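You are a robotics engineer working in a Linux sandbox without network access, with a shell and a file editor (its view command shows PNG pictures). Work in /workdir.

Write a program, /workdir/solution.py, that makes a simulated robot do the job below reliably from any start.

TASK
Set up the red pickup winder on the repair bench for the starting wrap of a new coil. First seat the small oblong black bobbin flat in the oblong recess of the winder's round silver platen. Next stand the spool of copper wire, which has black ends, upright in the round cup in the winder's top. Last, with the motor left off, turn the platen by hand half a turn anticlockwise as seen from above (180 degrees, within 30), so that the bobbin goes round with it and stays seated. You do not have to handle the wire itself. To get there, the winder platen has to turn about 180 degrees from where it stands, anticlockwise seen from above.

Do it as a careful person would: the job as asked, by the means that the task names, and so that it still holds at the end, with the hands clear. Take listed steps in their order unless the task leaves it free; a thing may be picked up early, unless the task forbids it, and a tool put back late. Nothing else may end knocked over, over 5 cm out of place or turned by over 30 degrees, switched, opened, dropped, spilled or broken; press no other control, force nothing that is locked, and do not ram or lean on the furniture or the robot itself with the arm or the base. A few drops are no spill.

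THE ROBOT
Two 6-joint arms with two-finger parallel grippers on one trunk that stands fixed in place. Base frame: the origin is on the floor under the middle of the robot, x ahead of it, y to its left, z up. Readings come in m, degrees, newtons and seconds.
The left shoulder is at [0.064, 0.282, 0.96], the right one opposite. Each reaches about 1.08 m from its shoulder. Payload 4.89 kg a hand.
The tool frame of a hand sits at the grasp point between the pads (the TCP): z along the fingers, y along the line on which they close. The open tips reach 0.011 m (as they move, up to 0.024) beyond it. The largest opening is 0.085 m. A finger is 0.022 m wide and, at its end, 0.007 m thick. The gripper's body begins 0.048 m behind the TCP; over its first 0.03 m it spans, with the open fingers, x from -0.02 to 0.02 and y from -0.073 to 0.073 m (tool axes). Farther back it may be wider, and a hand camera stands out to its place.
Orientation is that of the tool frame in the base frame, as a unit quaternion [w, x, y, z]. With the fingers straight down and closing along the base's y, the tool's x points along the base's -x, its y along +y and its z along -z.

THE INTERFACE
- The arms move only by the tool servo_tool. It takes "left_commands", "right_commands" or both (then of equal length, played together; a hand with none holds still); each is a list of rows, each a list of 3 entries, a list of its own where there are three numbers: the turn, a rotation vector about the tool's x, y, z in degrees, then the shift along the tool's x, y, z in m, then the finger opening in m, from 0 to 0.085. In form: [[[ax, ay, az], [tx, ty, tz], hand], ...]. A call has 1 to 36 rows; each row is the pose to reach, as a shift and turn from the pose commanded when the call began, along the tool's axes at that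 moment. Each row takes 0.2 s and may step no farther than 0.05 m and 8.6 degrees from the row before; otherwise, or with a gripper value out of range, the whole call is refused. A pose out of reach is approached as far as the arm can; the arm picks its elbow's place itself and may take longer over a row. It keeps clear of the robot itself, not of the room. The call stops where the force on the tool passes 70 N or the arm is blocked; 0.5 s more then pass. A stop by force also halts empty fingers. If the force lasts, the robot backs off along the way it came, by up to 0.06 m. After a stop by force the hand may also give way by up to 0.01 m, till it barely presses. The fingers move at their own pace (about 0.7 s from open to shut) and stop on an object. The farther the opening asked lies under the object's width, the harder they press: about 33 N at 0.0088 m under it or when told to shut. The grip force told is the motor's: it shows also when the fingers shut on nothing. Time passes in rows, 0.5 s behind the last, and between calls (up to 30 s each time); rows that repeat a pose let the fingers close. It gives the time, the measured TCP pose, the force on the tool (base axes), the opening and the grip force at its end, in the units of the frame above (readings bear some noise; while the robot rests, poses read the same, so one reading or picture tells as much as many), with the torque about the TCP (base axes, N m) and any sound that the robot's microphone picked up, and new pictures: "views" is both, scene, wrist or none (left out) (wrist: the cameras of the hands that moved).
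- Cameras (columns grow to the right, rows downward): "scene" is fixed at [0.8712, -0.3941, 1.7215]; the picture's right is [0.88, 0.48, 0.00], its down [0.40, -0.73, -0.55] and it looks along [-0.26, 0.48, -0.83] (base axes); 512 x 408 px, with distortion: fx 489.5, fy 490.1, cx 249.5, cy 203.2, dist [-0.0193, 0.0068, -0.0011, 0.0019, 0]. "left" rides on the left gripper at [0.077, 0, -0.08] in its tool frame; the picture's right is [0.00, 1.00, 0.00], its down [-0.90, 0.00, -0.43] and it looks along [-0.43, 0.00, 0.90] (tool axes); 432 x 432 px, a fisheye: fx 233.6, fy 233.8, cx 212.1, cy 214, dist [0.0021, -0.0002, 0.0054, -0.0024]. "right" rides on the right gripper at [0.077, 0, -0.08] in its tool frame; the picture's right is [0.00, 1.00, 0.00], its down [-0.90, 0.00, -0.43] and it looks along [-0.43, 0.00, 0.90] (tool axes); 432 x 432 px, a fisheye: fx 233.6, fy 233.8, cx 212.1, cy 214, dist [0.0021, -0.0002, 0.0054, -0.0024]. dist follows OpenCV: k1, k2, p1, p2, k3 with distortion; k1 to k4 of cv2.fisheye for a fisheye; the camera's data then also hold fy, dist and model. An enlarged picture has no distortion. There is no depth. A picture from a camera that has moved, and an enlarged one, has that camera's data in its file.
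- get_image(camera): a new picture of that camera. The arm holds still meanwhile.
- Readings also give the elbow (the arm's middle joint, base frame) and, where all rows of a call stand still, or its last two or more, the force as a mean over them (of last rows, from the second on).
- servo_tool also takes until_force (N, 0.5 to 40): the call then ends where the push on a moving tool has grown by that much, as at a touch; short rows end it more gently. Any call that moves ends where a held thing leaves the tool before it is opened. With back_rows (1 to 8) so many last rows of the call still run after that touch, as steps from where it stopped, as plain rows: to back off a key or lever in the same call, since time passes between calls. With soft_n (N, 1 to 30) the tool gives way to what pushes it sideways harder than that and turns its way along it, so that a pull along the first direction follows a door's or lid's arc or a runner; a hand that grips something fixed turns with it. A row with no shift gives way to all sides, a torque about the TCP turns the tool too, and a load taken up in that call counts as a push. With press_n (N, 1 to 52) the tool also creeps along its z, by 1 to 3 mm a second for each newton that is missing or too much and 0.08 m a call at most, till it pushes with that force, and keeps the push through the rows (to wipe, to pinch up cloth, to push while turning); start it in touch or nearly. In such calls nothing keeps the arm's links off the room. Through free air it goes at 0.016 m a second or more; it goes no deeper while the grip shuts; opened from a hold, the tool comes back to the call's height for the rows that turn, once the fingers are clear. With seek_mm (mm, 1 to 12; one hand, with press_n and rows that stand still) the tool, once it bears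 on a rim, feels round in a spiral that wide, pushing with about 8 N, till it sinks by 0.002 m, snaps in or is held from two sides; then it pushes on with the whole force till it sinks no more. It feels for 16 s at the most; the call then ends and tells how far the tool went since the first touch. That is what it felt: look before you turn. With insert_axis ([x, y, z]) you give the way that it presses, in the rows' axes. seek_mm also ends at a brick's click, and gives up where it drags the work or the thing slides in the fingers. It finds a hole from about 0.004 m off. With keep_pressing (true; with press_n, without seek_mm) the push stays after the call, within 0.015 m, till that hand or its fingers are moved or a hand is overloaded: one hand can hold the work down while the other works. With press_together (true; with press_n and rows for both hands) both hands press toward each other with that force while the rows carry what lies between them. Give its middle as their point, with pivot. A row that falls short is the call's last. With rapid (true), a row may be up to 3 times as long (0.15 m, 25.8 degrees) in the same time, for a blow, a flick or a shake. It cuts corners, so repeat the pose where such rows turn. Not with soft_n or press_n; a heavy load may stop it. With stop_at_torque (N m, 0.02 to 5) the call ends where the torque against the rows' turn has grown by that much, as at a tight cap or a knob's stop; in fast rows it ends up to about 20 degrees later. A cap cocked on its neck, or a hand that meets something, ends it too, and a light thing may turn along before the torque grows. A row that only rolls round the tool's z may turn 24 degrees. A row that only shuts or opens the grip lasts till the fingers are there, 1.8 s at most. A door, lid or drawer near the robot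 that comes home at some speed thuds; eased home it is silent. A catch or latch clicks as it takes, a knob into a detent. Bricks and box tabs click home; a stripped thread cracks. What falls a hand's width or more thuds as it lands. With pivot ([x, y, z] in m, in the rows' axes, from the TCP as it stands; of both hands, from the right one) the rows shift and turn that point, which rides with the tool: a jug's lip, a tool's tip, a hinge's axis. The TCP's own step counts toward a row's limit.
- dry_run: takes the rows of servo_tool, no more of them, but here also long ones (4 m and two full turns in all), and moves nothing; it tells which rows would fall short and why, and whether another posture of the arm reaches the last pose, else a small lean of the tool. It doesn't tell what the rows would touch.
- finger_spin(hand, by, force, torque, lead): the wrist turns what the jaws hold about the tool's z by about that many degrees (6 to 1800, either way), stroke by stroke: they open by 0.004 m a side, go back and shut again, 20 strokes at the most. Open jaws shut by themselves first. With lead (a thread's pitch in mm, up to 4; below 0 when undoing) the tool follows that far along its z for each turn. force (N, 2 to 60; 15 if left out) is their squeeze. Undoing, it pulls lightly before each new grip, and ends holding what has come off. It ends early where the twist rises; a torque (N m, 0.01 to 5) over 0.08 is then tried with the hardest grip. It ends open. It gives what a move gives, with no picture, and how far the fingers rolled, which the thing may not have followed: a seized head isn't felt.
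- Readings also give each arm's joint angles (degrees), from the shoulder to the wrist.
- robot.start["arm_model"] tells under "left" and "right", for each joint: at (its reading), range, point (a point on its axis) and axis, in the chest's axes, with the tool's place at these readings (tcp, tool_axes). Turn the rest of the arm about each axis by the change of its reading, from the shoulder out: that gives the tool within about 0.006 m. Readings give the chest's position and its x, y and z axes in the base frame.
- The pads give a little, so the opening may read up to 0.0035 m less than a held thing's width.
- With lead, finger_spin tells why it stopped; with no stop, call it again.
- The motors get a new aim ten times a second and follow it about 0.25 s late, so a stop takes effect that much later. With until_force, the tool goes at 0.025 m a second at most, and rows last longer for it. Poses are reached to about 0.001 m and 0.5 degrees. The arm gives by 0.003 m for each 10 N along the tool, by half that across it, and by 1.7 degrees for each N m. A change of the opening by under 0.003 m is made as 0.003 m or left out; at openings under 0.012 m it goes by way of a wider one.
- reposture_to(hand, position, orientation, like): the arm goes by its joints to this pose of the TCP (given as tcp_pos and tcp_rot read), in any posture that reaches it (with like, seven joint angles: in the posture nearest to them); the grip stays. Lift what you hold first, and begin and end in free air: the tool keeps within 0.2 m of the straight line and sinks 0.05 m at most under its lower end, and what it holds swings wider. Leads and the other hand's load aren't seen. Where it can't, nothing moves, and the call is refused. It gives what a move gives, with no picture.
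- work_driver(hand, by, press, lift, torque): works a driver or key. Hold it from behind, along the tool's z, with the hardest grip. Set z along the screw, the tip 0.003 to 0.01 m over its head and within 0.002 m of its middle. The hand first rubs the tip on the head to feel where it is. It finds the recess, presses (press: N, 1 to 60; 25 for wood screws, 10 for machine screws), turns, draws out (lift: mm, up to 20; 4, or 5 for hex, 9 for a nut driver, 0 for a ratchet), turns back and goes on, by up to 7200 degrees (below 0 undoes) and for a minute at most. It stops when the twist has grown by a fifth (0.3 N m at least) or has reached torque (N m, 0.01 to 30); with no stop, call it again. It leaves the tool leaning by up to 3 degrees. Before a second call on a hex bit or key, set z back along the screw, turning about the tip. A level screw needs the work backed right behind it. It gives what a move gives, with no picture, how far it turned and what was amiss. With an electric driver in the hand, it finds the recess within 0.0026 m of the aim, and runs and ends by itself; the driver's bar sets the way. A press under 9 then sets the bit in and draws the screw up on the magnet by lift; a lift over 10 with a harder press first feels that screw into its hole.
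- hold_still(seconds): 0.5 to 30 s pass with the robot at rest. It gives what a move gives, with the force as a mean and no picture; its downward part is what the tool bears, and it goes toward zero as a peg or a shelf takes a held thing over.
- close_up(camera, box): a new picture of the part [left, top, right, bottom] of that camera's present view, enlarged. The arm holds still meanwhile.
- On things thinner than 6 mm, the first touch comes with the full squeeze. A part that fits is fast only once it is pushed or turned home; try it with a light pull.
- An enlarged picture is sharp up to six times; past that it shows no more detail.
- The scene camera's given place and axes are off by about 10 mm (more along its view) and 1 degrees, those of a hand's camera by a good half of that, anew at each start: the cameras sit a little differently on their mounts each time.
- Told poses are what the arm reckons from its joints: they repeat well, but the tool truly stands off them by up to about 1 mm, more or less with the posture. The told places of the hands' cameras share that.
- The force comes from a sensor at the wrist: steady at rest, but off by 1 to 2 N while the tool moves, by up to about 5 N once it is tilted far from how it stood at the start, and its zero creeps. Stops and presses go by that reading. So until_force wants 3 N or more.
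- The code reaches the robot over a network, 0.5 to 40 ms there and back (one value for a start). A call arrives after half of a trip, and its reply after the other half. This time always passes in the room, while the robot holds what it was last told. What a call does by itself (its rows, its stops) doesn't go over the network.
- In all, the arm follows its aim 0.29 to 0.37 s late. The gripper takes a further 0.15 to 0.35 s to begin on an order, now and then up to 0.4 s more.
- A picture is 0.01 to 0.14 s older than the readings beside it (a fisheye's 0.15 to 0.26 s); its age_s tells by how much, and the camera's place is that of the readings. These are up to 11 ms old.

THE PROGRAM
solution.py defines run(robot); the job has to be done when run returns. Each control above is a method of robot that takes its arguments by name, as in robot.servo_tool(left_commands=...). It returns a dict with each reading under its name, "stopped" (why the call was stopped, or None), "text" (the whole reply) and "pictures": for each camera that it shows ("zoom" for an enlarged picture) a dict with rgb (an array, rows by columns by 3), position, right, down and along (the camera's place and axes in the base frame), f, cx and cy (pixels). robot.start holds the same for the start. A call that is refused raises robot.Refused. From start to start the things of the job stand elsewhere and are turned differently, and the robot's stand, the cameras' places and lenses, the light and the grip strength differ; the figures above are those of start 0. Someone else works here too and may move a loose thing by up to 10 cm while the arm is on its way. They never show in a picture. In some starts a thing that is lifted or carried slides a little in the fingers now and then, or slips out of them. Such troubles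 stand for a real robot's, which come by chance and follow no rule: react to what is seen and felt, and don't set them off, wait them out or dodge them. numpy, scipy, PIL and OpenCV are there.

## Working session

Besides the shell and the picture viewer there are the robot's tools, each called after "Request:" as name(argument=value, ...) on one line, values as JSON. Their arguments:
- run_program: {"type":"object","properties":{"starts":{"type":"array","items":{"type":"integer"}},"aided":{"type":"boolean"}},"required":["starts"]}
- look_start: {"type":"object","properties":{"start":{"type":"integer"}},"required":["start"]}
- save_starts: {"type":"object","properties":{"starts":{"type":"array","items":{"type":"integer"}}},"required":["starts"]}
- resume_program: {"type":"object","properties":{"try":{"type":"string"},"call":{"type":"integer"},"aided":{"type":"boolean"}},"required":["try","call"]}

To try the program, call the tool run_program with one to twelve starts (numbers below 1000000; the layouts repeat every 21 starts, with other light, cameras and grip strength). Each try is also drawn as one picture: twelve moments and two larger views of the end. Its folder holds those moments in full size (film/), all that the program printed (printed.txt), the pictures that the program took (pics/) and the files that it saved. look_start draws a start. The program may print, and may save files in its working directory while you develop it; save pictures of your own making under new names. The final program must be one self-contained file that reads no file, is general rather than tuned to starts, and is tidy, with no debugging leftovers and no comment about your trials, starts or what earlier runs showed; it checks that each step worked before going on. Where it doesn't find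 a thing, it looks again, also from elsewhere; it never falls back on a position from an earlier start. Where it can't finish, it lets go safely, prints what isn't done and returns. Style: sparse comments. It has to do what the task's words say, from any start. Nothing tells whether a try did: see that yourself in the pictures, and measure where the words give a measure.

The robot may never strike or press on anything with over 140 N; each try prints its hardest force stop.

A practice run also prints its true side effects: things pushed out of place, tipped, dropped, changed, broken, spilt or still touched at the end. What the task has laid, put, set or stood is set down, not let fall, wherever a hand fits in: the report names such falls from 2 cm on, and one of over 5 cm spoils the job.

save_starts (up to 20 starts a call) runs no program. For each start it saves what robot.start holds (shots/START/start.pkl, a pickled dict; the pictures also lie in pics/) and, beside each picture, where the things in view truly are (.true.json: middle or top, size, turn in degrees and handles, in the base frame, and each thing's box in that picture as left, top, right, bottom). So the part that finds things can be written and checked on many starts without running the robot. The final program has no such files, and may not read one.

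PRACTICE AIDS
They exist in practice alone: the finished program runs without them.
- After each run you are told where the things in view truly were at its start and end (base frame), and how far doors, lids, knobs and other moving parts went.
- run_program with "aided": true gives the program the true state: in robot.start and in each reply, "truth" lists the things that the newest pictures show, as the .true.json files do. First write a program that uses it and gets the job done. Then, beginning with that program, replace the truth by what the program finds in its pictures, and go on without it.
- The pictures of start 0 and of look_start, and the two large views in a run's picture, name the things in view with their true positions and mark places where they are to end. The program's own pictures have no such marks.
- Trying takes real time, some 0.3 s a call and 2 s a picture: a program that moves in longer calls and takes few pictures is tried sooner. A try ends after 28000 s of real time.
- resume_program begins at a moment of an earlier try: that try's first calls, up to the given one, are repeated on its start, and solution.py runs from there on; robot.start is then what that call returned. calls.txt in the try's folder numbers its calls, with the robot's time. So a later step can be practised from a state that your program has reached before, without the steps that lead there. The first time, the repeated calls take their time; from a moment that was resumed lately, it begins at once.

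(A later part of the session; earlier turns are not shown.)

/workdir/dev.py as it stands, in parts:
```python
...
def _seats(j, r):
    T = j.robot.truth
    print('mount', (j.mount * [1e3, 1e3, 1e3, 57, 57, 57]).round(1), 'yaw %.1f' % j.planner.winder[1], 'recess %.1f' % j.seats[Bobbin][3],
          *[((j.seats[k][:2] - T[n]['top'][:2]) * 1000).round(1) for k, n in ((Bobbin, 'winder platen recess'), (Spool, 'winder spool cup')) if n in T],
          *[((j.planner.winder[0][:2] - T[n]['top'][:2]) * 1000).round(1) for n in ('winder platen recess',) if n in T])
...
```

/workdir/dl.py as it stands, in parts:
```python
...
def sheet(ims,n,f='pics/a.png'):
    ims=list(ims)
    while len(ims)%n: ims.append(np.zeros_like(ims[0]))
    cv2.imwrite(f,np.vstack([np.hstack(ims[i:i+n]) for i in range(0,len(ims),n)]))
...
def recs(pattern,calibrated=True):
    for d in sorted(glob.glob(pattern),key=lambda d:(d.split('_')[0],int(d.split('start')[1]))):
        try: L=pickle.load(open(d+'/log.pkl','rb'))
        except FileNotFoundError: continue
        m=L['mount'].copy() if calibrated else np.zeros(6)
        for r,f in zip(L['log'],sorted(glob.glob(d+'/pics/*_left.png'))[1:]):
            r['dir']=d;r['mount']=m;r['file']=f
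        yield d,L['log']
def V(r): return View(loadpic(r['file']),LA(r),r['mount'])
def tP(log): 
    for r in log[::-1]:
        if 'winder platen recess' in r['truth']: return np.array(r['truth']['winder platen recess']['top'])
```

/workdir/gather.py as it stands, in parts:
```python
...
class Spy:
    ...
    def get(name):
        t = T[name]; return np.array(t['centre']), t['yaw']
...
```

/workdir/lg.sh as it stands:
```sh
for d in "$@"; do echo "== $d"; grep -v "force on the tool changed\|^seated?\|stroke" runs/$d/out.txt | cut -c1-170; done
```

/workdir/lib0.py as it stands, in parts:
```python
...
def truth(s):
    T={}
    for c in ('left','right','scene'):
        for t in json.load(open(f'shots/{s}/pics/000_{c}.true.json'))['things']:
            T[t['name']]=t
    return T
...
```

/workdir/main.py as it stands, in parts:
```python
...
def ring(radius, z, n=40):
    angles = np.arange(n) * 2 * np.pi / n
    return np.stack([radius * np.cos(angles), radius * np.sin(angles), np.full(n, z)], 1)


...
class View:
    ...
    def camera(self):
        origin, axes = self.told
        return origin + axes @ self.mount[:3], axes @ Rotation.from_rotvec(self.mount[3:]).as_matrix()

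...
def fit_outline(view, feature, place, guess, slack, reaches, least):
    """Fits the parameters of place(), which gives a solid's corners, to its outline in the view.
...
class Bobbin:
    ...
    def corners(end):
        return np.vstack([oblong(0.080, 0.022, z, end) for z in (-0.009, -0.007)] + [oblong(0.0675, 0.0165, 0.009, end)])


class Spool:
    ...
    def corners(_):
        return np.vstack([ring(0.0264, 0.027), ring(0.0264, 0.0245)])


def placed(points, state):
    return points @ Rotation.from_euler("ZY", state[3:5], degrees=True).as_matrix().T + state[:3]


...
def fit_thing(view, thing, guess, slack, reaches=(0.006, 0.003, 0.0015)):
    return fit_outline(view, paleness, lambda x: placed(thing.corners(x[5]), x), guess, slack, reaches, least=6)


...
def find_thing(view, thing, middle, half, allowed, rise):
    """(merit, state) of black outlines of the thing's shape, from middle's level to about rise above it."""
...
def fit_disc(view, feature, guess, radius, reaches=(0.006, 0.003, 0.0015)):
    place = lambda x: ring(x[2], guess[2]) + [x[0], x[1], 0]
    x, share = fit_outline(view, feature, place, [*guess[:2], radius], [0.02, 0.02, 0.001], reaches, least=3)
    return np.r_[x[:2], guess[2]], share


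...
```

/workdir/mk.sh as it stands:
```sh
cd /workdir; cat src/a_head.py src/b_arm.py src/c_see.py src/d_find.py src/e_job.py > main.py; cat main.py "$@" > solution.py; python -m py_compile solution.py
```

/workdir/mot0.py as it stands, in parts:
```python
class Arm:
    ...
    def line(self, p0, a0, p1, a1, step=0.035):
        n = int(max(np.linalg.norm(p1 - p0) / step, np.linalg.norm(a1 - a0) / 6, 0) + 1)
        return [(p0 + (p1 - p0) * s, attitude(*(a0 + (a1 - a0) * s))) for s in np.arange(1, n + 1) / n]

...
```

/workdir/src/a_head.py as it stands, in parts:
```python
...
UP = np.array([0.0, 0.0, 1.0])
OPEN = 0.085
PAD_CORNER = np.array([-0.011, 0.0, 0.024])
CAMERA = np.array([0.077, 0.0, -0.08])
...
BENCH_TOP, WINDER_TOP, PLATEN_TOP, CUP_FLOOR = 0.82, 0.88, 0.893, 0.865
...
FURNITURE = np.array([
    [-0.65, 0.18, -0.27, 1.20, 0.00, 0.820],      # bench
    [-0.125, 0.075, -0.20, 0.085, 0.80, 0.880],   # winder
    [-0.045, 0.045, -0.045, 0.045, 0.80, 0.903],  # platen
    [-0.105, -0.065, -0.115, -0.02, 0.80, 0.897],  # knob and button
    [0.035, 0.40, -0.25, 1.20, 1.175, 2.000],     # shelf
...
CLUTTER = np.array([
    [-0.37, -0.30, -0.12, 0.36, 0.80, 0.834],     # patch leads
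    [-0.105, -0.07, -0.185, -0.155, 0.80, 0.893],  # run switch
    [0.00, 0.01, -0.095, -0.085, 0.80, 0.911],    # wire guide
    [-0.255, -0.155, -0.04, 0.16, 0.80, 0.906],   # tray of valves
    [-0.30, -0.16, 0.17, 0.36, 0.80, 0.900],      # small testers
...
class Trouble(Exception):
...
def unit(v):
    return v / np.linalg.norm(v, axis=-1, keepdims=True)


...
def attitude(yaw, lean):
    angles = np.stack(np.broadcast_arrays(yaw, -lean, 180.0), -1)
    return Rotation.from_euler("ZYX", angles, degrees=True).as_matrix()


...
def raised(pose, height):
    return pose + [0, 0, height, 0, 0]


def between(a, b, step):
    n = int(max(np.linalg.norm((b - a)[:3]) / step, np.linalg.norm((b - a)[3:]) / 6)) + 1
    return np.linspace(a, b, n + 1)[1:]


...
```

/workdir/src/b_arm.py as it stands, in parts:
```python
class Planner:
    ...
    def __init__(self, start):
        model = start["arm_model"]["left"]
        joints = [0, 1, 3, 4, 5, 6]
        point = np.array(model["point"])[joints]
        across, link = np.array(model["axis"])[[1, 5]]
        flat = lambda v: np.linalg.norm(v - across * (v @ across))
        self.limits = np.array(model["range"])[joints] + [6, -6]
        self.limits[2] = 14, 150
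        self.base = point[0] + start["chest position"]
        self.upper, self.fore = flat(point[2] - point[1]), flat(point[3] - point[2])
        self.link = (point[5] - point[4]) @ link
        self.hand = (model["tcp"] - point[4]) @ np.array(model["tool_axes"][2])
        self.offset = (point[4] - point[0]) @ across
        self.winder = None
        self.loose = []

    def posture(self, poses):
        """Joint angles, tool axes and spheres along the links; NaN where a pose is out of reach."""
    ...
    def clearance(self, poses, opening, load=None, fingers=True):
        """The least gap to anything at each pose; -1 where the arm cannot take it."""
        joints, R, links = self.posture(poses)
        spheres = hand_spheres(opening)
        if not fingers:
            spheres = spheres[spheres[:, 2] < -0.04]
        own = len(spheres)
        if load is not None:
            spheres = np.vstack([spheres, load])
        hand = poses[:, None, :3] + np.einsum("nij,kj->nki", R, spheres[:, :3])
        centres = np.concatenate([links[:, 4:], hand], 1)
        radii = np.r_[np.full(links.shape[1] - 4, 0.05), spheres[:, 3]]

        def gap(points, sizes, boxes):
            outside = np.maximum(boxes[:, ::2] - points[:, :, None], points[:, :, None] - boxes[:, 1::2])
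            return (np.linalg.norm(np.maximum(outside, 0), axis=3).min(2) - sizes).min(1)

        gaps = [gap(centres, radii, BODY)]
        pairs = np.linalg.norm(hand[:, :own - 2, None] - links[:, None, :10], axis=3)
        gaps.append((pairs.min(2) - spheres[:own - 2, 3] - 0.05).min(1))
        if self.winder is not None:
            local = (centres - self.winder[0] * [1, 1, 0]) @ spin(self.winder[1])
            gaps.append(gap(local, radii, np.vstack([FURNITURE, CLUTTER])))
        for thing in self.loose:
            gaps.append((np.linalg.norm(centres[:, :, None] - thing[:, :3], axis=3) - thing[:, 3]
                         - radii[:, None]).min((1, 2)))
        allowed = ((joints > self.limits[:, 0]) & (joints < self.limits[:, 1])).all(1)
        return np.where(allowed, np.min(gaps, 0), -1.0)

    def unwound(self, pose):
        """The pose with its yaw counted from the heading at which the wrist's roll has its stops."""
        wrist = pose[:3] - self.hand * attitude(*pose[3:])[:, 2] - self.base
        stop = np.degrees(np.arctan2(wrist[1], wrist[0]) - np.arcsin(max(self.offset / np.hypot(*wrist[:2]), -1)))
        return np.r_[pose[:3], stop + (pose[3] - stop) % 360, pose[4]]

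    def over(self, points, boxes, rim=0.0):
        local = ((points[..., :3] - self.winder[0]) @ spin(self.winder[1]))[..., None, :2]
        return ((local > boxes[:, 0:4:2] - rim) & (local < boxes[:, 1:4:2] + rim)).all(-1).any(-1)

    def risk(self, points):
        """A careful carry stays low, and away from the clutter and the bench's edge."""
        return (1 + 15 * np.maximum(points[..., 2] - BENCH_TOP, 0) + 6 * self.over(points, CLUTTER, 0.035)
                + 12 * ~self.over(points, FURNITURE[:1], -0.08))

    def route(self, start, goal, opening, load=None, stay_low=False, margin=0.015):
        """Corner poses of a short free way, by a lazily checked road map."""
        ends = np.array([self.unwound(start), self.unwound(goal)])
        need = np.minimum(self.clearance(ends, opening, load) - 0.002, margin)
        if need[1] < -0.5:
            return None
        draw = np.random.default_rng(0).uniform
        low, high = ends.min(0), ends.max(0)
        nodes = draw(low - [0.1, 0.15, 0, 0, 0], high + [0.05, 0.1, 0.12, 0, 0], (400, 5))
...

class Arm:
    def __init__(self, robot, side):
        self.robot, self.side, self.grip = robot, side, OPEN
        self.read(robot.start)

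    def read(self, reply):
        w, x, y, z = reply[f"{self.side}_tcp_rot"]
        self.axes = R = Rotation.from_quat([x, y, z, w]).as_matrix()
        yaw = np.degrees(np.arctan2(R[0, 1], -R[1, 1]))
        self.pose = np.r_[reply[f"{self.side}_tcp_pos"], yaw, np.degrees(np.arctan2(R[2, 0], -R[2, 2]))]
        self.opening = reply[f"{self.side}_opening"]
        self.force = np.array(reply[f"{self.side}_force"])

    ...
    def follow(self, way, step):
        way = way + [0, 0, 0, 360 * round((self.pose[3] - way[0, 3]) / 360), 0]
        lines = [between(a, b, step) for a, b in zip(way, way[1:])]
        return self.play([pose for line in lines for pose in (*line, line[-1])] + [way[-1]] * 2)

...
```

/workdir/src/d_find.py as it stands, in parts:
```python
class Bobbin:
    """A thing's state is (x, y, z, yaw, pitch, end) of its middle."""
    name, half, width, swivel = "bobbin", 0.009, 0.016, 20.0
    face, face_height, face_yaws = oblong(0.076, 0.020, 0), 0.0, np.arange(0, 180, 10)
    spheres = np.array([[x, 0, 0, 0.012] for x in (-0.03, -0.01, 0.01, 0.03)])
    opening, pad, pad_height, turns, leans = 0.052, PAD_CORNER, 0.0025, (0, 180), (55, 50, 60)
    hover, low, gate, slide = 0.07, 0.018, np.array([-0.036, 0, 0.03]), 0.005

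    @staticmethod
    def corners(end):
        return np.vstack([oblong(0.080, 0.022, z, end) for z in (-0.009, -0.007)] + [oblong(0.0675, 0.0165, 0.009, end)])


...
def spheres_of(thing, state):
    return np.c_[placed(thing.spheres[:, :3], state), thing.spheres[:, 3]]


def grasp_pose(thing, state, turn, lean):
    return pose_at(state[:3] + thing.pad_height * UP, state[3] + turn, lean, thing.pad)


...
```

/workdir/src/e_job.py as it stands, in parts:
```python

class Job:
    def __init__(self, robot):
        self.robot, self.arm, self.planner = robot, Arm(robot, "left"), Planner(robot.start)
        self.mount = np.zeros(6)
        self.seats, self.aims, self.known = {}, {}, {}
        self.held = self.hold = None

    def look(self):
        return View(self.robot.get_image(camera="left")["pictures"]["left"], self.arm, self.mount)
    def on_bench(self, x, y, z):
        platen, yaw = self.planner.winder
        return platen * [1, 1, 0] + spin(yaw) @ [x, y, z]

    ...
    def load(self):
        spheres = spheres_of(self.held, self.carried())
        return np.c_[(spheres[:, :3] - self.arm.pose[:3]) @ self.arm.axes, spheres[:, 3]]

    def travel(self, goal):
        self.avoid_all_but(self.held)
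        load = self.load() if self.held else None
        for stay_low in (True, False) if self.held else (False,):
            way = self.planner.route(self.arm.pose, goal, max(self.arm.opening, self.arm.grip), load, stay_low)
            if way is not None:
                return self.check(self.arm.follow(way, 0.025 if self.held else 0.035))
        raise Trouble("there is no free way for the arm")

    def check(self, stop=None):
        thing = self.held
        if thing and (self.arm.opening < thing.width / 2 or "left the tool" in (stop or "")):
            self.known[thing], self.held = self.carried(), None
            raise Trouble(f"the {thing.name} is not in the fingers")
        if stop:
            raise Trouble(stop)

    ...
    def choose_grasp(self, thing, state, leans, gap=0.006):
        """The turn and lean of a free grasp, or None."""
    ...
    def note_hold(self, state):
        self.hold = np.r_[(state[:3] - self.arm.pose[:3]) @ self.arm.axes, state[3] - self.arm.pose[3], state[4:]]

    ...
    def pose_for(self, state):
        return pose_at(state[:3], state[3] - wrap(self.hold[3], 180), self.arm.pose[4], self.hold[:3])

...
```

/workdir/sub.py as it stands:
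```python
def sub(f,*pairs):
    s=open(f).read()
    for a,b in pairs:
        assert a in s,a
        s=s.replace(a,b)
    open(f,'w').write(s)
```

```bash
cd /workdir && python - <<'E'
from sub import sub
s=open('src/b_arm.py').read()
i=s.index('    def route(');j=s.index('class Arm:')
new='''    def road_map(self, ends, room, opening, load):
        """Free poses around the two ends, the ends first; with a load, most lie as low as they may."""
        draw = np.random.default_rng(room).uniform
        spread = room * np.array([0.06, 0.06, 0, 12, 8 if load is None else 0])
        nodes = draw(ends.min(0) - [0.1, 0.15, 0, 0, 0] - spread, ends.max(0) + [0.05, 0.1, 0.12 + 0.04 * room, 0, 0] + spread,
                     (500 + 300 * room, 5))
        if load is not None:
            for height in np.arange(0.14, -0.01, -0.02):
                lower = np.c_[nodes[100:, :2], np.full(len(nodes) - 100, ends[:, 2].min() + height), nodes[100:, 3:]]
                nodes[100:] = np.where(self.clearance(lower, opening, load)[:, None] > MARGIN + 0.002, lower, nodes[100:])
        exits = [raised(ends, height) - [back, 0, 0, 0, 0] for height in (0.02, 0.04, 0.06, 0.1) for back in (0, 0.05, 0.12)]
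        nodes = np.vstack(exits + [nodes])
        return np.vstack([ends, nodes[self.clearance(nodes, opening, load) > MARGIN][:350]])

    def route(self, start, goal, opening, load=None):
        """Corner poses of a short free way, or None. Edges are checked only once a shortest way uses them."""
        ends = np.array([self.unwound(start), self.unwound(goal)])
        need = np.minimum(self.clearance(ends, opening, load) - 0.002, MARGIN)
        for room in range(4 if need.min() > -0.05 else 0):
            nodes = self.road_map(ends, room, opening, load)
            lengths = cdist(nodes * POSE_SCALE, nodes * POSE_SCALE) + 1e-9
            cost, free = lengths + 0.02, set()
            if load is not None:
                cost *= np.mean([self.risk(t * nodes[:, None] + (1 - t) * nodes) for t in np.linspace(0.04, 0.96, 12)], 0)
            for _ in range(120):
                before = dijkstra(cost, indices=1, return_predecessors=True)[1]
                if before[0] < 0:
                    break
                way = [0]
                while way[-1] != 1:
                    way.append(before[way[-1]])
                for a, b in set(zip(way, way[1:])) - free:
                    poses = np.vstack([nodes[a], between(nodes[a], nodes[b], 0.012)])
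                    lack = np.minimum((cdist(poses[:, :3], ends[:, :3]) * 0.15 + need).min(1), MARGIN)
                    lack -= self.clearance(poses, opening, load)
                    lack[1:][np.abs(np.diff(self.posture(poses)[0], axis=0)).max(1) > 25] = 1
                    if lack.max() < 0:
                        free.add((a, b))
                        continue
                    away = np.linalg.norm((nodes - poses[lack.argmax()]) * POSE_SCALE, axis=1)
                    along = np.clip((away[:, None] ** 2 - away ** 2 + lengths ** 2) / (2 * lengths), 0, lengths)
                    cost[away[:, None] ** 2 - along ** 2 < min(0.005 + lack.max(), 0.04) ** 2] *= 1.3
                    cost[a, b] = cost[b, a] = 0
                if free.issuperset(zip(way, way[1:])):
                    return nodes[way]
        return None


'''
open('src/b_arm.py','w').write(s[:i]+new+s[j:])
sub('src/b_arm.py',
('''                    along = np.clip((away[:, None] ** 2 - away ** 2 + lengths ** 2) / (2 * lengths), 0, lengths)
                    cost[away[:, None] ** 2 - along ** 2 < min(0.005 + lack.max(), 0.04) ** 2] *= 1.3
''','''                    foot = (away[:, None] ** 2 - away ** 2 + lengths ** 2) / (2 * lengths)
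                    passing = away[:, None] ** 2 - foot ** 2 + (foot - np.clip(foot, 0, lengths)) ** 2
                    cost[passing < min(0.005 + lack.max(), 0.04) ** 2] *= 1.3
'''),
('''        self.limits = np.array(model["range"])[joints] + [6, -6]
        self.limits[2] = 14, 150
''','''        self.limits = np.array(model["range"])[joints] + [4, -4]
        self.limits[2] = 11, 152
'''),
('''        allowed = ((joints > self.limits[:, 0]) & (joints < self.limits[:, 1])).all(1)
        return np.where(allowed, np.min(gaps, 0), -1.0)
''','''        gaps.append(0.005 * np.minimum(joints - self.limits[:, 0], self.limits[:, 1] - joints).min(1))
        return np.nan_to_num(np.min(gaps, 0), nan=-1.0)
'''),
('"""The least gap to anything at each pose; -1 where the arm cannot take it."""','"""The least gap to anything at each pose, a joint\'s stop included; -1 where it is out of reach."""'))
sub('src/a_head.py',('OPEN = 0.085\n','OPEN, MARGIN = 0.085, 0.015\nPOSE_SCALE = np.array([1, 1, 1, 0.001, 0.002])\n'))
sub('src/e_job.py',('''        load = self.load() if self.held else None
        for stay_low in (True, False) if self.held else (False,):
            way = self.planner.route(self.arm.pose, goal, max(self.arm.opening, self.arm.grip), load, stay_low)
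            if way is not None:
                return self.check(self.arm.follow(way, 0.025 if self.held else 0.035))
        raise Trouble("there is no free way for the arm")
''','''        way = self.planner.route(self.arm.pose, goal, max(self.arm.opening, self.arm.grip), self.load() if self.held else None)
        if way is None:
            raise Trouble("there is no free way for the arm")
        self.check(self.arm.follow(way, 0.025 if self.held else 0.035))
'''),('0.052, PAD_CORNER, 0.0025,','0.052, PAD_CORNER, 0.0025,') if False else ('import','import') if False else ('class Job:','class Job:'))
sub('src/d_find.py',('0.052, PAD_CORNER, 0.0025,','0.052, PAD_CORNER, -0.0045,'))
E
sh mk.sh dev.py
cat > t8.py <<'E'
from dl import *
from lib0 import load,truth
import time,sys
class R:
    def __init__(s,st): s.start=load(st)
rng=np.random.default_rng(int(sys.argv[1]))
ims=[];res=[]
for it in range(int(sys.argv[2])):
    st=int(rng.integers(21));T=truth(st);j=Job(R(st));pl=j.planner;P=np.array(T['winder platen recess']['top'])*[1,1,0]+PLATEN_TOP*UP;pl.winder=P,0.0
    j.seats={Bobbin:np.r_[P+0.009*UP,270,0,0],Spool:np.r_[j.on_bench(0.025,-0.15,0.892),315,0,0]}
    K=(Bobbin,Spool)[it%2]
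    while 1:
        s=np.r_[j.on_bench(rng.uniform(-0.58,-0.16),rng.uniform(-0.22,0.2),BENCH_TOP+K.half),rng.uniform(0,180),0,0]
        if not pl.over(spheres_of(K,s),CLUTTER[1:],0.012).any() and not pl.over(spheres_of(K,s),FURNITURE[1:2],0.012).any(): break
    g=j.choose_grasp(K,s,K.leans)
    if g is None: print(it,K.name,'nograsp',(s[:2]-P[:2]).round(2),s[3].round());continue
    G=grasp_pose(K,s,*g);j.arm.pose=G;j.arm.axes=attitude(*G[3:]);j.held=K;j.note_hold(s if K is Bobbin else np.r_[s[:3],G[3],0,0])
    t0=time.time();way=pl.route(raised(G,0.022),j.pose_for(j.seats[K]+np.r_[K.gate,0,0,0]),K.width,j.load());dt=time.time()-t0
    res.append(dt)
    if way is None: print(it,K.name,'noway',(s[:2]-P[:2]).round(2),G.round(2),'%.1f'%dt);continue
    im=np.full((330,430,3),255,np.uint8);px=lambda p:(int((p[0]+0.68)*500),int((0.36-p[1])*500))
    for b in np.vstack([FURNITURE[:5],CLUTTER]): cv2.rectangle(im,px(b[[0,2]]),px(b[[1,3]]),(150,150,150))
    col=(255,0,0) if K is Bobbin else (0,0,255)
    for a,b in zip(way,way[1:]): cv2.line(im,px(a[:3]-P),px(b[:3]-P),col,1,cv2.LINE_AA)
    for a in way: cv2.putText(im,'%d/%d'%((a[2]-G[2])*1000,a[3]),px(a[:3]-P),0,0.33,col,1)
    cv2.putText(im,'%d t%.1f'%(it,dt),(5,20),0,0.6,(0,0,0),1);ims.append((dt,im))
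print(np.round(res,1))
sheet([im for _,im in sorted(ims,key=lambda a:-a[0])][:12],4)
E
OMP_NUM_THREADS=1 python t8.py 0 50
```

```text
2 bobbin nograsp [-0.27 -0.15] 155.0
6 bobbin nograsp [-0.29  0.05] 124.0
12 bobbin nograsp [-0.21 -0.2 ] 61.0
24 bobbin nograsp [-0.28 -0.21] 136.0
[1.3 1.2 1.1 1.3 1.3 1.  1.1 1.2 0.9 1.  1.1 1.  1.3 1.4 1.9 1.3 1.3 1.4 1.3 1.2 1.4 1.3 1.1 1.3 1.1 1.3 1.  1.1 1.2 0.9 1.2 1.1 0.8 1.2 1.3 1.5 2.2 1.5 1.  1.7 1.2 1.4 1.5 1.2 1.1 1.6]
```

View /workdir/pics/a.png

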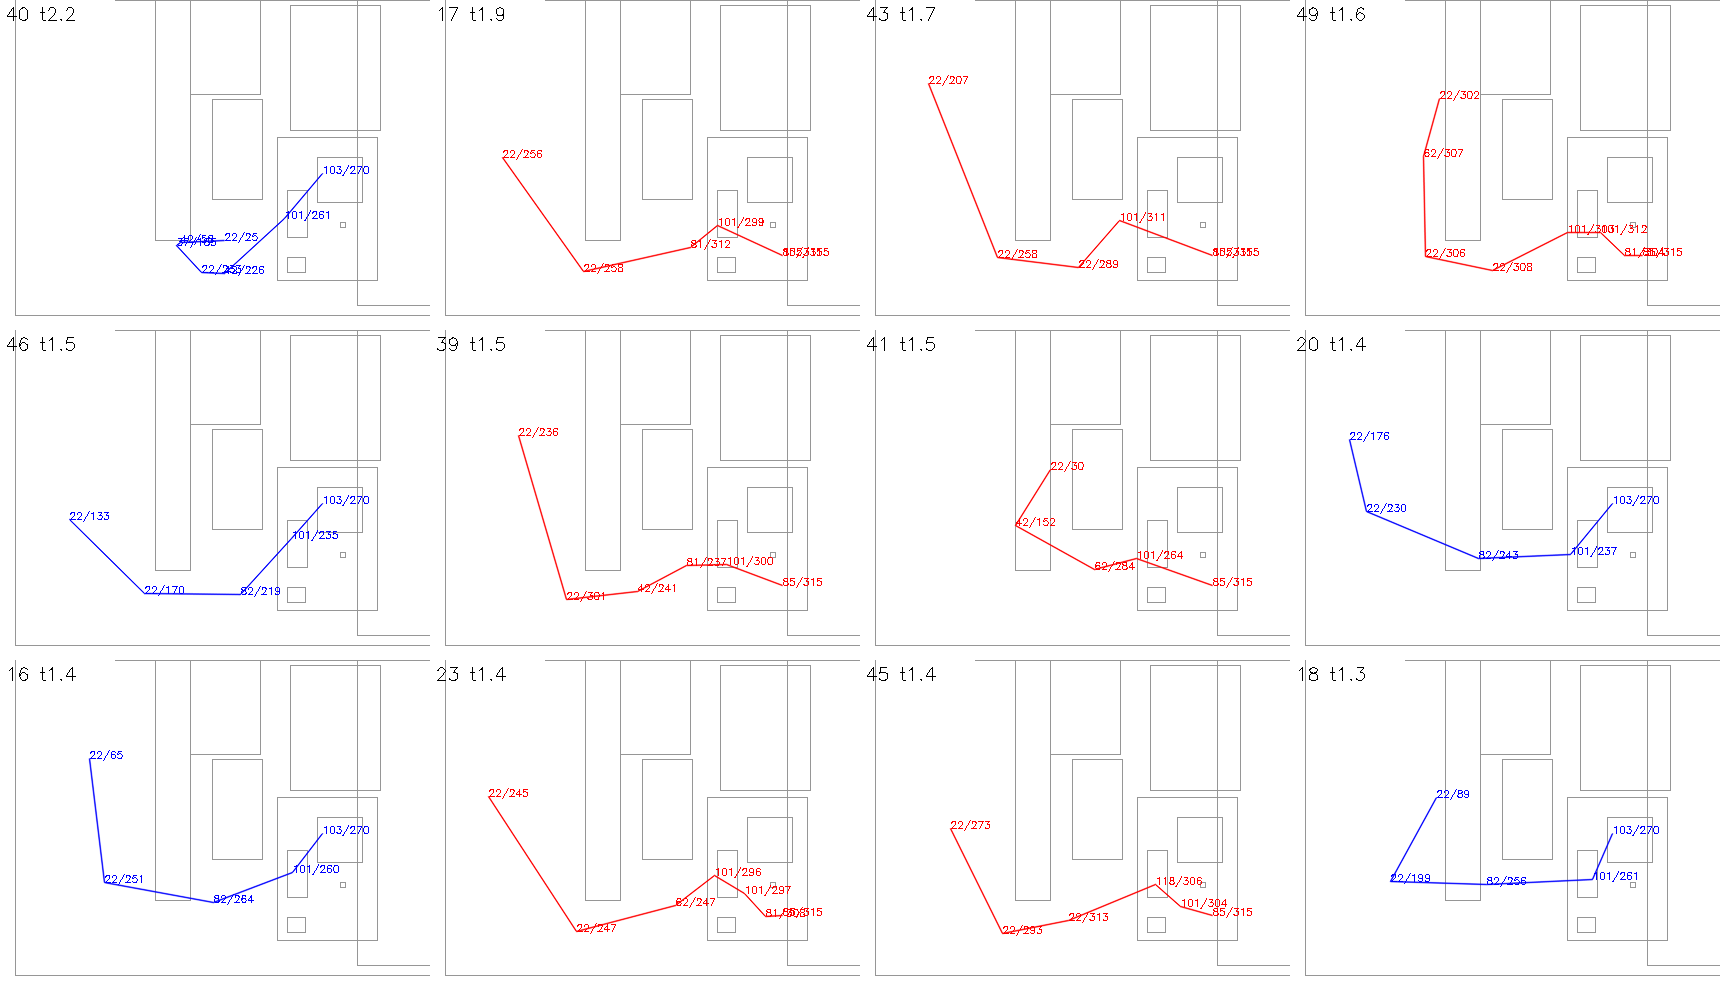

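```bash
cd /workdir && cat > t9.py <<'E'
from dl import *
from lib0 import load,truth
import time,sys
class R:
    def __init__(s,st): s.start=load(st)
rng=np.random.default_rng(1);res=[]
for it in range(60):
    st=int(rng.integers(21));T=truth(st);j=Job(R(st));pl=j.planner;P=np.array(T['winder platen recess']['top'])*[1,1,0]+PLATEN_TOP*UP;pl.winder=P,0.0
    E=[]
    while len(E)<2:
        p=np.r_[j.on_bench(rng.uniform(-0.6,0.03),rng.uniform(-0.22,0.2),rng.uniform(0.86,1.1)),rng.uniform(0,360),rng.uniform(-35,60)]
        if pl.clearance(p[None],OPEN)[0]>0.004: E.append(p)
    t0=time.time();way=pl.route(*E,OPEN);dt=time.time()-t0;res.append(dt)
    if way is None: print(it,'noway',np.round(E,2),'%.1f'%dt)
print(np.round(res,1))
E
OMP_NUM_THREADS=1 python t9.py &
cat > t10.py <<'E'
from dl import *
cv2.setNumThreads(1)
for d,log in list(recs('runs/011*'))+list(recs('runs/01[23]*')):
    P=tP(log)*[1,1,0]+PLATEN_TOP*UP
    ms=[r for r in log if 'seat' in r['tag'] and r['tag']!='is_seated']
    if len(ms)<2: print(d,[r['tag'] for r in log][:12]);continue
    r=ms[-1];v=V(r)
    x,sh=fit_outline(v,redness,lambda x:ring(0.0555,0)+x,P,[0.02,0.02,0.02],(0.009,0.004,0.002,0.0015),3)
    def errs():
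        out=[]
        for q in log:
            if q['held'] and q['tag']=='measure_hold':
                K,n=(Bobbin,B) if q['held']=='bobbin' else (Spool,S)
                t=q['truth'][n]
                if t['tilt']>3: continue
                g=np.r_[t['centre'],t['yaw'],0,0]
                s,_=fit_thing(V(q),K,g,[0.005,0.005,0.01,min(K.swivel,3),0.3,0.5],(0.005,0.003,0.002,0.001))
                out.append((K is Spool,*((s-g)[:3]*1000)))
        out=np.array(out).reshape(-1,4)
        return [np.median(out[out[:,0]==k,1:],0).round(1) if (out[:,0]==k).any() else None for k in (0,1)]
    e0=errs()
    o,A=v.camera();c=fit_disc(v,redness,P,0.0555)[0]
    ray=unit(x-o); m=r['mount']; m[:3]+=(ray*(P[2]-x[2])/ray[2])@A
    c2=fit_disc(v,redness,P,0.0555)[0]
    print(d[5:],'dz %.1f'%((x-P)[2]*1000),((c-P)[:2]*1000).round(1),((c2-P)[:2]*1000).round(1),'|',*e0,'|',*errs())
E
OMP_NUM_THREADS=1 python t10.py; wait
```

```text
[0.1 0.1 0.1 0.1 0.1 0.1 0.1 0.1 0.1 0.1 0.1 0.  0.  0.1 0.1 0.1 0.1 0.1 0.1 0.1 0.1 0.1 0.1 0.1 0.1 0.1 0.1 0.  0.  0.1 0.1 0.1 0.  0.1 0.1 0.1 0.  0.  0.1 0.  0.4 0.1 0.1 0.1 0.1 0.1 0.1 0.1 0.1
 0.1 0.1 0.1 0.1 0.5 0.1 0.1 0.1 0.1 0.  0.1]
runs/011_start3 ['survey0', 'survey1', 'calib', 'calib', 'calib', 'calib', 'calib', 'cup', 'platen', 'find', 'hover pickup bobbin', 'low pickup bobbin']
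runs/011_start4 ['survey0', 'survey1', 'calib', 'calib', 'calib', 'calib', 'calib', 'cup', 'platen', 'find', 'hover pickup bobbin', 'low pickup bobbin']
runs/011_start5 ['survey0', 'survey1', 'calib', 'calib', 'calib', 'calib', 'calib', 'cup', 'platen', 'find', 'hover pickup bobbin', 'low pickup bobbin']
runs/011_start6 ['survey0', 'survey1', 'calib', 'calib', 'calib', 'calib', 'calib', 'cup', 'platen', 'find']
runs/011_start7 ['survey0', 'survey1', 'calib', 'calib', 'calib', 'calib', 'calib', 'cup', 'platen', 'find', 'hover pickup bobbin', 'low pickup bobbin']
runs/011_start8 ['survey0', 'survey1', 'calib', 'calib', 'calib', 'calib', 'calib', 'cup', 'platen', 'find', 'hover pickup bobbin', 'low pickup bobbin']
runs/011_start9 ['survey0', 'survey1', 'calib', 'calib', 'calib', 'calib', 'calib', 'cup', 'platen', 'find', 'hover pickup bobbin', 'low pickup bobbin']
runs/011_start10 ['survey0', 'survey1', 'calib', 'calib', 'calib', 'calib', 'calib', 'cup', 'platen', 'find', 'hover pickup bobbin', 'low pickup bobbin']
runs/011_start11 ['survey0', 'survey1', 'calib', 'calib', 'calib', 'calib', 'calib', 'cup', 'platen', 'find', 'hover pickup bobbin', 'low pickup bobbin']
runs/011_start12 ['survey0', 'survey1', 'calib', 'calib', 'calib', 'calib', 'calib', 'cup', 'platen', 'find']
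runs/011_start13 ['survey0', 'survey1', 'calib', 'calib', 'calib', 'calib', 'calib', 'cup', 'platen', 'find', 'hover pickup bobbin', 'low pickup bobbin']
runs/011_start14 ['survey0', 'survey1', 'calib', 'calib', 'calib', 'calib', 'calib', 'cup', 'platen', 'find', 'hover pickup bobbin', 'low pickup bobbin']
012_start0 dz 1.4 [0.4 0.2] [0.4 0.1] | [ 0.4 -0.4 -0.5] [-0.4  0.2  0.7] | [ 0.3 -0.6 -1.9] [-0.3  0.1 -0.7]
012_start6 dz -1.4 [-0.9  1.1] [-0.9  1.1] | [-1.   0.9 -2.5] [-1.4  1.2 -0.7] | [-1.   1.  -1.1] [-1.5  1.4  0.7]
013_start4 dz -0.7 [-0.5 -2.1] [-0.4 -2.1] | [-0.7 -1.6 -2.3] [ 0.1 -0.6 -2.3] | [-0.7 -1.6 -1.6] [-0.  -0.7 -1.6]
013_start7 dz -1.7 [-1.9  0.1] [-1.9  0.1] | [-1.2  0.1 -1.7] None | [-1.2  0.1 -0.1] None
013_start12 dz 0.1 [-1.8  0.3] [-1.8  0.3] | [-1.6  0.3 -1.1] [-2.5  0.5  0.8] | [-1.6  0.3 -1.1] [-2.5  0.5  0.7]
013_start14 dz 0.6 [-0.2  1.7] [-0.2  1.7] | [-0.4 -0.5 -0.3] None | [-0.3 -0.4 -0.8] None
013_start15 dz 0.0 [0.6 1.3] [0.6 1.3] | [ 0.8  0.6 -1.5] [ 0.   1.1 -0.9] | [ 0.8  0.6 -1.5] [ 0.   1.1 -0.9]
013_start16 dz -0.4 [0.6 1.8] [0.6 1.7] | [ 1.4  1.1 -1. ] [ 0.7  0.7 -0.7] | [ 1.4  1.2 -0.7] [ 0.7  0.7 -0.3]
013_start17 dz 2.4 [-0.1  1.9] [-0.1  1.9] | [0.2 2.4 1.7] [-1.3  2.   3.3] | [ 0.1  2.1 -0.8] [-1.   1.8  0.9]
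013_start18 dz 1.3 [1.3 0.6] [1.4 0.6] | [ 1.8  0.5 -0.2] [0.7 1.3 1.6] | [ 1.7  0.3 -1.5] [0.8 1.2 0.3]
```

```bash
cd /workdir && ls runs | head -12; sh lg.sh 012_start0 | head -12; cat > t11.py <<'E'
from dl import *
for d,log in recs('runs/0*'):
    for n in (B,S):
        last=None
        for r in log:
            if n in r.get('truth',{}):
                c=np.array(r['truth'][n]['centre'])
                if last is not None and np.linalg.norm(c-last[0])>0.01:
                    if abs(c[2]-last[0][2])<0.002 and r['tag'] not in('search',): print(d,n,last[1],last[0],'->',r['tag'],c, 'hand',r['pose'].round(2))
                    break
                last=c,r['tag']
E
python t11.py; cat runs/013_start4/printed.txt | head; grep -il "moved\|someone" runs/*/printed.txt runs/*/out.txt
```

```text
003_start0
004_start0
005_start3
006_start3
007_start0
008_start0
009_start1
009_start2
010_start1
010_start2
011_start10
011_start11
== 012_start0
mount [-1.3 -3.  -7.9 -0.   0.4 -0. ] yaw -0.1 recess 270.4 [0.4 0.1] [-0.1 -0.4] [-1.4 -0.6]
[21] spot spool none
[23] spot spool err [ 0.3 -0.7  0. ] dyaw 0.0 tilt 0 at [ 0.587 -0.089  0.847]
[25] spot bobbin err [ 0.5 -1.   0. ] dyaw -0.3 tilt 0 at [ 0.41  -0.037  0.829]
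[35] hold True [ 14.4   1.4 -25.8] 0.016 err [ 0.7 -0.8 -0.5] dyaw -0.3 tilt 0 at [ 0.41  -0.038  0.851]
[35] picked bobbin True [169.  55.]
[37] hold True [ 15.1   0.1 -25.6] 0.016 err [ 0.4 -0.  -0.2] dyaw 0.4 tilt 0 at [0.862 0.124 0.934]
[41] touched early by 0.1
[46] seated bobbin True err [-0.6  1.1  0. ] dyaw 0.4 tilt 0 at [0.901 0.124 0.902]
[48] spot spool err [ 0.2 -1.2  0. ] dyaw 0.0 tilt 0 at [ 0.587 -0.089  0.847]
[58] hold True [ -0.6  -0.7 -19.7] 0.0532 err [-0.7 -0.2  0.3] dyaw 0.0 tilt 0 at [ 0.587 -0.089  0.869]
```

```bash
cd /workdir && for d in 003_start0 004_start0 007_start0 008_start0; do echo == $d; ls runs/$d | tr '\n' ' '; cat runs/$d/printed.txt runs/$d/out.txt 2>/dev/null | cut -c1-150 | head -14; done
```

```text
== 003_start0
calls.txt film film.png pics printed.txt solution.py ['Refused', '__class__', '__delattr__', '__dict__', '__dir__', '__doc__', '__eq__', '__firstlineno__', '__format__', '__ge__', '__getattr__', '__getat
2.27 times; it has an f, cx and cy of its own
{'position': array([ 0.8712, -0.3941,  1.7215]), 'right': array([0.8783, 0.4782, 0.    ]), 'down': array([ 0.3989, -0.7327, -0.5513]), 'along': array(
5.21 times; it has an f, cx and cy of its own
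{'position': array([ 0.4253, -0.2494,  1.2674]), 'right': array([-2.e-04,  1.e+00,  6.e-04]), 'down': array([ 9.019e-01, -1.000e-04,  4.321e-01]), 'al
{'stopped': None, 'text': 'right hand would fall short: row 1 (row 1: joint 3 at its end (1 is at the shoulder); short by 0.166 m and 0.0 degrees; no 
{'stopped': None, 'text': 'right hand would fall short: row 1 (row 1: joint 3 at its end (1 is at the shoulder); short by 0.191 m and 0.0 degrees; no 
{'stopped': None, 'text': 'right hand would fall short: row 1 (row 1: joint 3 at its end (1 is at the shoulder); short by 0.167 m and 0.0 degrees; no 
== 004_start0
calls.txt film film.png pics printed.txt solution.py left go [0.6  0.2  1.05] [270.  45.   0.] -> [0.5995 0.2001 1.0501] None [-0.2  2.7  1.3] 0.0852
left go [0.88  0.125 1.013] [270.  45.   0.] -> [0.8805 0.1259 1.0132] None [-1.   2.2  0.6] 0.0852
time_s: 6.5
left_tcp_pos: [0.8805, 0.1259, 1.0132]
left_tcp_rot: [0.27, 0.654, -0.653, 0.271]
left_force: [-1.0, 2.2, 0.6]
left_wrist_torque: [-0.15, -0.08, 0.13]
left_opening: 0.0852
left_grasp_force: 0.1
left_joint angles: [-0.8, 50.7, 0.0, 45.7, 95.7, 45.0, 89.0]
left_elbow: [0.3892, 0.4169, 1.2289]
right_tcp_pos: [0.5018, -0.2504, 1.1875]
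right_tcp_rot: [0.001, 0.0, 1.0, 0.0]
right_force: [-0.1, -0.4, 0.0]
== 007_start0
calls.txt film film.png pics printed.txt solution.py right go [ 0.4  -0.45  1.2 ] [180.   0.   0.] -> [ 0.4    -0.4498  1.2002] None [0.1 0.  0. ] 0.0852
left go [ 0.4211 -0.0392  1.0059] [169.  50.   0.] -> [ 0.4206 -0.039   1.0054] None [ 1.4 -2.  -1. ] 0.0452
left go [ 0.4211 -0.0392  0.9059] [169.  50.   0.] -> [ 0.4209 -0.039   0.9056] None [ 1.4 -2.5 -0.4] 0.0452
left go [ 0.4211 -0.0392  0.8559] [169.  50.   0.] -> [ 0.421  -0.0391  0.8564] None [ 1.5 -2.4 -0.6] 0.0452
     TRUTH {'name': 'pickup bobbin', 'centre': [0.41, -0.037, 0.829], 'yaw': -11.0, 'tilt': 0, 'foot_top_z': [0.82, 0.838]}
left hand 0.0 0.016 32.8
left go [ 0.4211 -0.0392  0.8859] [169.  50.   0.] -> [ 0.4219 -0.0387  0.8856] None [ 0.9 -2.6 -1.7] 0.016
     TRUTH {'name': 'pickup bobbin', 'centre': [0.411, -0.037, 0.858], 'yaw': -11.0, 'tilt': 0, 'foot_top_z': [0.849, 0.868]}
left go [ 0.4211 -0.0392  0.9659] [169.  50.   0.] -> [ 0.4207 -0.0394  0.9654] None [ 1.3 -2.  -1.2] 0.016
left go [0.6    0.1113 0.9739] [270.  50.   0.] -> [0.6002 0.1105 0.9742] None [-1.1  2.3  0.8] 0.016
left go [0.85   0.1363 0.9569] [270.  50.   0.] -> [0.8498 0.137  0.957 ] None [-0.7  2.5  1.1] 0.016
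left go [0.9    0.1363 0.9469] [270.  50.   0.] -> [0.8996 0.1363 0.9466] None [-0.7  2.   0.8] 0.016
     TRUTH {'name': 'pickup bobbin', 'centre': [0.9, 0.125, 0.919], 'yaw': 90.0, 'tilt': 0, 'foot_top_z': [0.91, 0.928]}
left go [0.9    0.1363 0.9249] [270.  50.   0.] -> [0.9003 0.1357 0.9292] stopped in row 21 (left hand): the force on the tool changed by as much as w
== 008_start0
calls.txt film film.png pics printed.txt solution.py right go [ 0.36 -0.46  1.25] [180.   0.   0.] -> [ 0.3598 -0.46    1.2498] None [ 0.3  0.1 -0.1] 0.0852
left go [0.7  0.05 1.  ] [315.  50.   0.] -> [0.6997 0.0508 0.9999] None [-0.9  3.3  2.4] 0.0852
[0, 0, 0] [ 0.  -0.1 -0.1] [0. 0. 0.]
[0, 0, 0] [ 0.  -0.1 -0.1] [0. 0. 0.]
[0, 0, 0] [-0.   0.  -0.2] [0. 0. 0.]
[0, 0.0005, 0] [ 0.  -0.1 -0.1] [0. 0. 0.]
[0, 0.0005, 0] [0.4 1.3 0.4] [0. 0. 0.]
[0, 0.0005, 0] [0.4 1.3 0.4] [0. 0. 0.]
[0, -0.0005, 0] [0.4 1.3 0.4] [0. 0. 0.]
[0, -0.0005, 0] [0.4 1.3 0.4] [0. 0. 0.]
[0, -0.0005, 0] [0.7 0.1 0.7] [0. 0. 0.]
[0, 0.003, 0] [ 0.1  3.1 -0.1] [-0.14  0.02  0.05]
[0, -0.003, 0] [0.5 0.6 0.7] [0. 0. 0.]
[0, 0.003, 0] [-0.   3.3  0.1] [-0.14  0.02  0.05]
```

```bash
cd /workdir && cat > t12.py <<'E'
from dl import *
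from lib0 import load
import sys
cv2.setNumThreads(1)
class R:
    def __init__(s,st): s.start=load(st)
j=Job(R(0));rows=[]
for d,log in list(recs(sys.argv[1])):
    P=tP(log)*[1,1,0]+PLATEN_TOP*UP;j.planner.winder=P,0.0
    for r in log:
        if r['tag'] not in ('search','find','survey','calib'): continue
        if r is log[0] or r is log[1]: continue
        v=V(r);over=j.planner.over
        winder = lambda points: over(points, FURNITURE[1:2])
        bench = lambda points: over(points, FURNITURE[:1]) & ~winder(points) & ~over(points, CLUTTER[1:], 0.01)
        for K,n in ((Bobbin,B),(Spool,S)):
            t=r['truth'].get(n) or next(q['truth'][n] for q in log if n in q['truth'])
            for x, y, level, half, allowed in ((-0.25, 0.05, BENCH_TOP, 0.42, bench), (-0.025, -0.06, WINDER_TOP + 0.005, 0.2, winder)):
                for m,s in find_thing(v, K, np.r_[j.on_bench(x, y, level + K.half), 0], half, allowed, 0.0001):
                    o=v.camera()[0];ray=s[:3]-o
                    rows.append((d[5:],r['n'],r['tag'],K.name,m,np.linalg.norm((s[:3]-t['centre'])[:2]),np.degrees(np.arccos(-unit(ray)[2])),np.linalg.norm(ray),*(s[:3]-P*[1,1,0])))
pickle.dump(rows,open('t12_%s.pkl'%sys.argv[2],'wb'))
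E
(OMP_NUM_THREADS=1 python t12.py 'runs/011*' a & OMP_NUM_THREADS=1 python t12.py 'runs/01[23]*' b; wait)
python - <<'E'
import pickle,numpy as np
R=pickle.load(open('t12_a.pkl','rb'))+pickle.load(open('t12_b.pkl','rb'))
for K in('bobbin','spool'):
    T=[r for r in R if r[3]==K and r[5]<0.02];F=[r for r in R if r[3]==K and r[5]>=0.02]
    print(K,len(T),len(F))
    for lo,hi in((0,25),(25,40),(40,50),(50,60),(60,90)):
        t=[r[4] for r in T if lo<=r[6]<hi];f=[r[4] for r in F if lo<=r[6]<hi]
        print(lo,hi,'true',len(t),np.percentile(t,[0,10,50]).round(2) if t else '','false',len(f),np.sort(f)[-4:].round(2))
    for r in sorted(F,key=lambda r:-r[4])[:8]: print('  ',r[:3],np.round(r[4:],2))
E
```

```text
bobbin 113 969
0 25 true 32 [0.87 0.93 0.96] false 131 [0.35 0.38 0.39 0.4 ]
25 40 true 22 [0.78 0.85 0.97] false 309 [0.41 0.43 0.44 0.53]
40 50 true 22 [0.69 0.73 0.79] false 311 [0.45 0.48 0.55 0.55]
50 60 true 37 [0.3  0.62 0.74] false 209 [0.58 0.58 0.59 0.72]
60 90 true 0  false 9 [0.38 0.41 0.43 0.49]
   ('011_start10', 11, 'calib') [ 0.72  0.35 58.76  0.6  -0.65 -0.1   0.83]
   ('011_start5', 7, 'calib') [ 0.59  0.68 51.84  0.48  0.14  0.27  0.83]
   ('012_start0', 48, 'search') [ 0.58  0.49 59.02  0.65 -0.36  0.34  0.83]
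   ('013_start15', 7, 'survey') [ 0.58  0.82 52.05  0.48  0.14  0.27  0.83]
   ('011_start10', 7, 'calib') [ 0.56  0.6  52.17  0.49  0.14  0.27  0.83]
   ('013_start7', 56, 'search') [ 5.500e-01  3.000e-02  5.028e+01  4.300e-01 -9.000e-02 -7.000e-02
  8.900e-01]
   ('013_start17', 9, 'survey') [ 0.55  0.21 49.14  0.48 -0.36  0.32  0.83]
   ('011_start7', 15, 'calib') [ 0.55  0.65 49.75  0.46  0.12  0.2   0.83]
spool 157 837
0 25 true 55 [0.23 0.53 0.71] false 87 [0.25 0.25 0.25 0.25]
25 40 true 38 [0.21 0.49 0.83] false 299 [0.29 0.29 0.32 0.33]
40 50 true 50 [0.26 0.57 0.86] false 313 [0.33 0.34 0.36 0.38]
50 60 true 14 [0.3  0.33 0.59] false 132 [0.35 0.36 0.37 0.38]
60 90 true 0  false 6 [0.22 0.25 0.31 0.34]
   ('012_start0', 15, 'survey') [ 0.38  0.16 48.37  0.42 -0.45 -0.13  0.85]
   ('013_start17', 31, 'search') [ 0.38  0.59 52.75  0.53 -0.13  0.33  0.85]
   ('013_start16', 29, 'search') [ 0.37  0.61 52.33  0.53 -0.13  0.33  0.85]
   ('013_start4', 13, 'survey') [ 3.600e-01  3.400e-01  4.997e+01  4.600e-01 -5.000e-01  2.000e-02
  8.500e-01]
   ('011_start10', 11, 'calib') [ 3.600e-01  6.000e-02  5.645e+01  5.300e-01 -5.900e-01  1.000e-02
  8.500e-01]
   ('011_start10', 11, 'calib') [ 0.35  0.06 56.55  0.53 -0.59 -0.08  0.85]
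   ('013_start14', 13, 'survey') [ 0.34  0.19 60.85  0.58 -0.55 -0.25  0.85]
   ('013_start4', 29, 'search') [ 0.34  0.45 52.31  0.53 -0.13  0.33  0.85]
```

```bash
cd /workdir && cat > t13.py <<'E'
from dl import *
from lib0 import truth
im=np.full((520,640,3),255,np.uint8);px=lambda p:(int((p[0]+0.68)*750),int((0.38-p[1])*750))
for b in np.vstack([FURNITURE[:5],CLUTTER]): cv2.rectangle(im,px(b[[0,2]]),px(b[[1,3]]),(150,150,150))
for st in range(21):
    T=truth(st);P=np.array(T['winder platen recess']['top'])
    for n,K,col in((B,Bobbin,(255,0,0)),(S,Spool,(0,0,255))):
        if n in T:
            X=placed(K.corners(0),np.r_[np.array(T[n]['centre'])-P,T[n]['yaw'],0,0]);cv2.polylines(im,[cv2.convexHull(np.int32([px(p) for p in X]))],True,col);cv2.putText(im,str(st),px(X.mean(0)),0,0.35,col)
A=[]
for d,log in list(recs('runs/01[23]*')):
    for r in log:
        if r['tag']=='search' and (d[5:],r['n']) in (('012_start0',21),('012_start6',21),('013_start4',23),('013_start17',25),('013_start7',54),('013_start7',56)): A.append(cv2.resize(cv2.imread(r['file']),(260,260),interpolation=cv2.INTER_AREA))
while len(A)<6:A.append(A[0]*0)
cv2.imwrite('pics/a.png',np.hstack([im,np.vstack([np.hstack(A[:3]),np.hstack(A[3:6])])]))
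E
python t13.py
```

```text
(no output)
```

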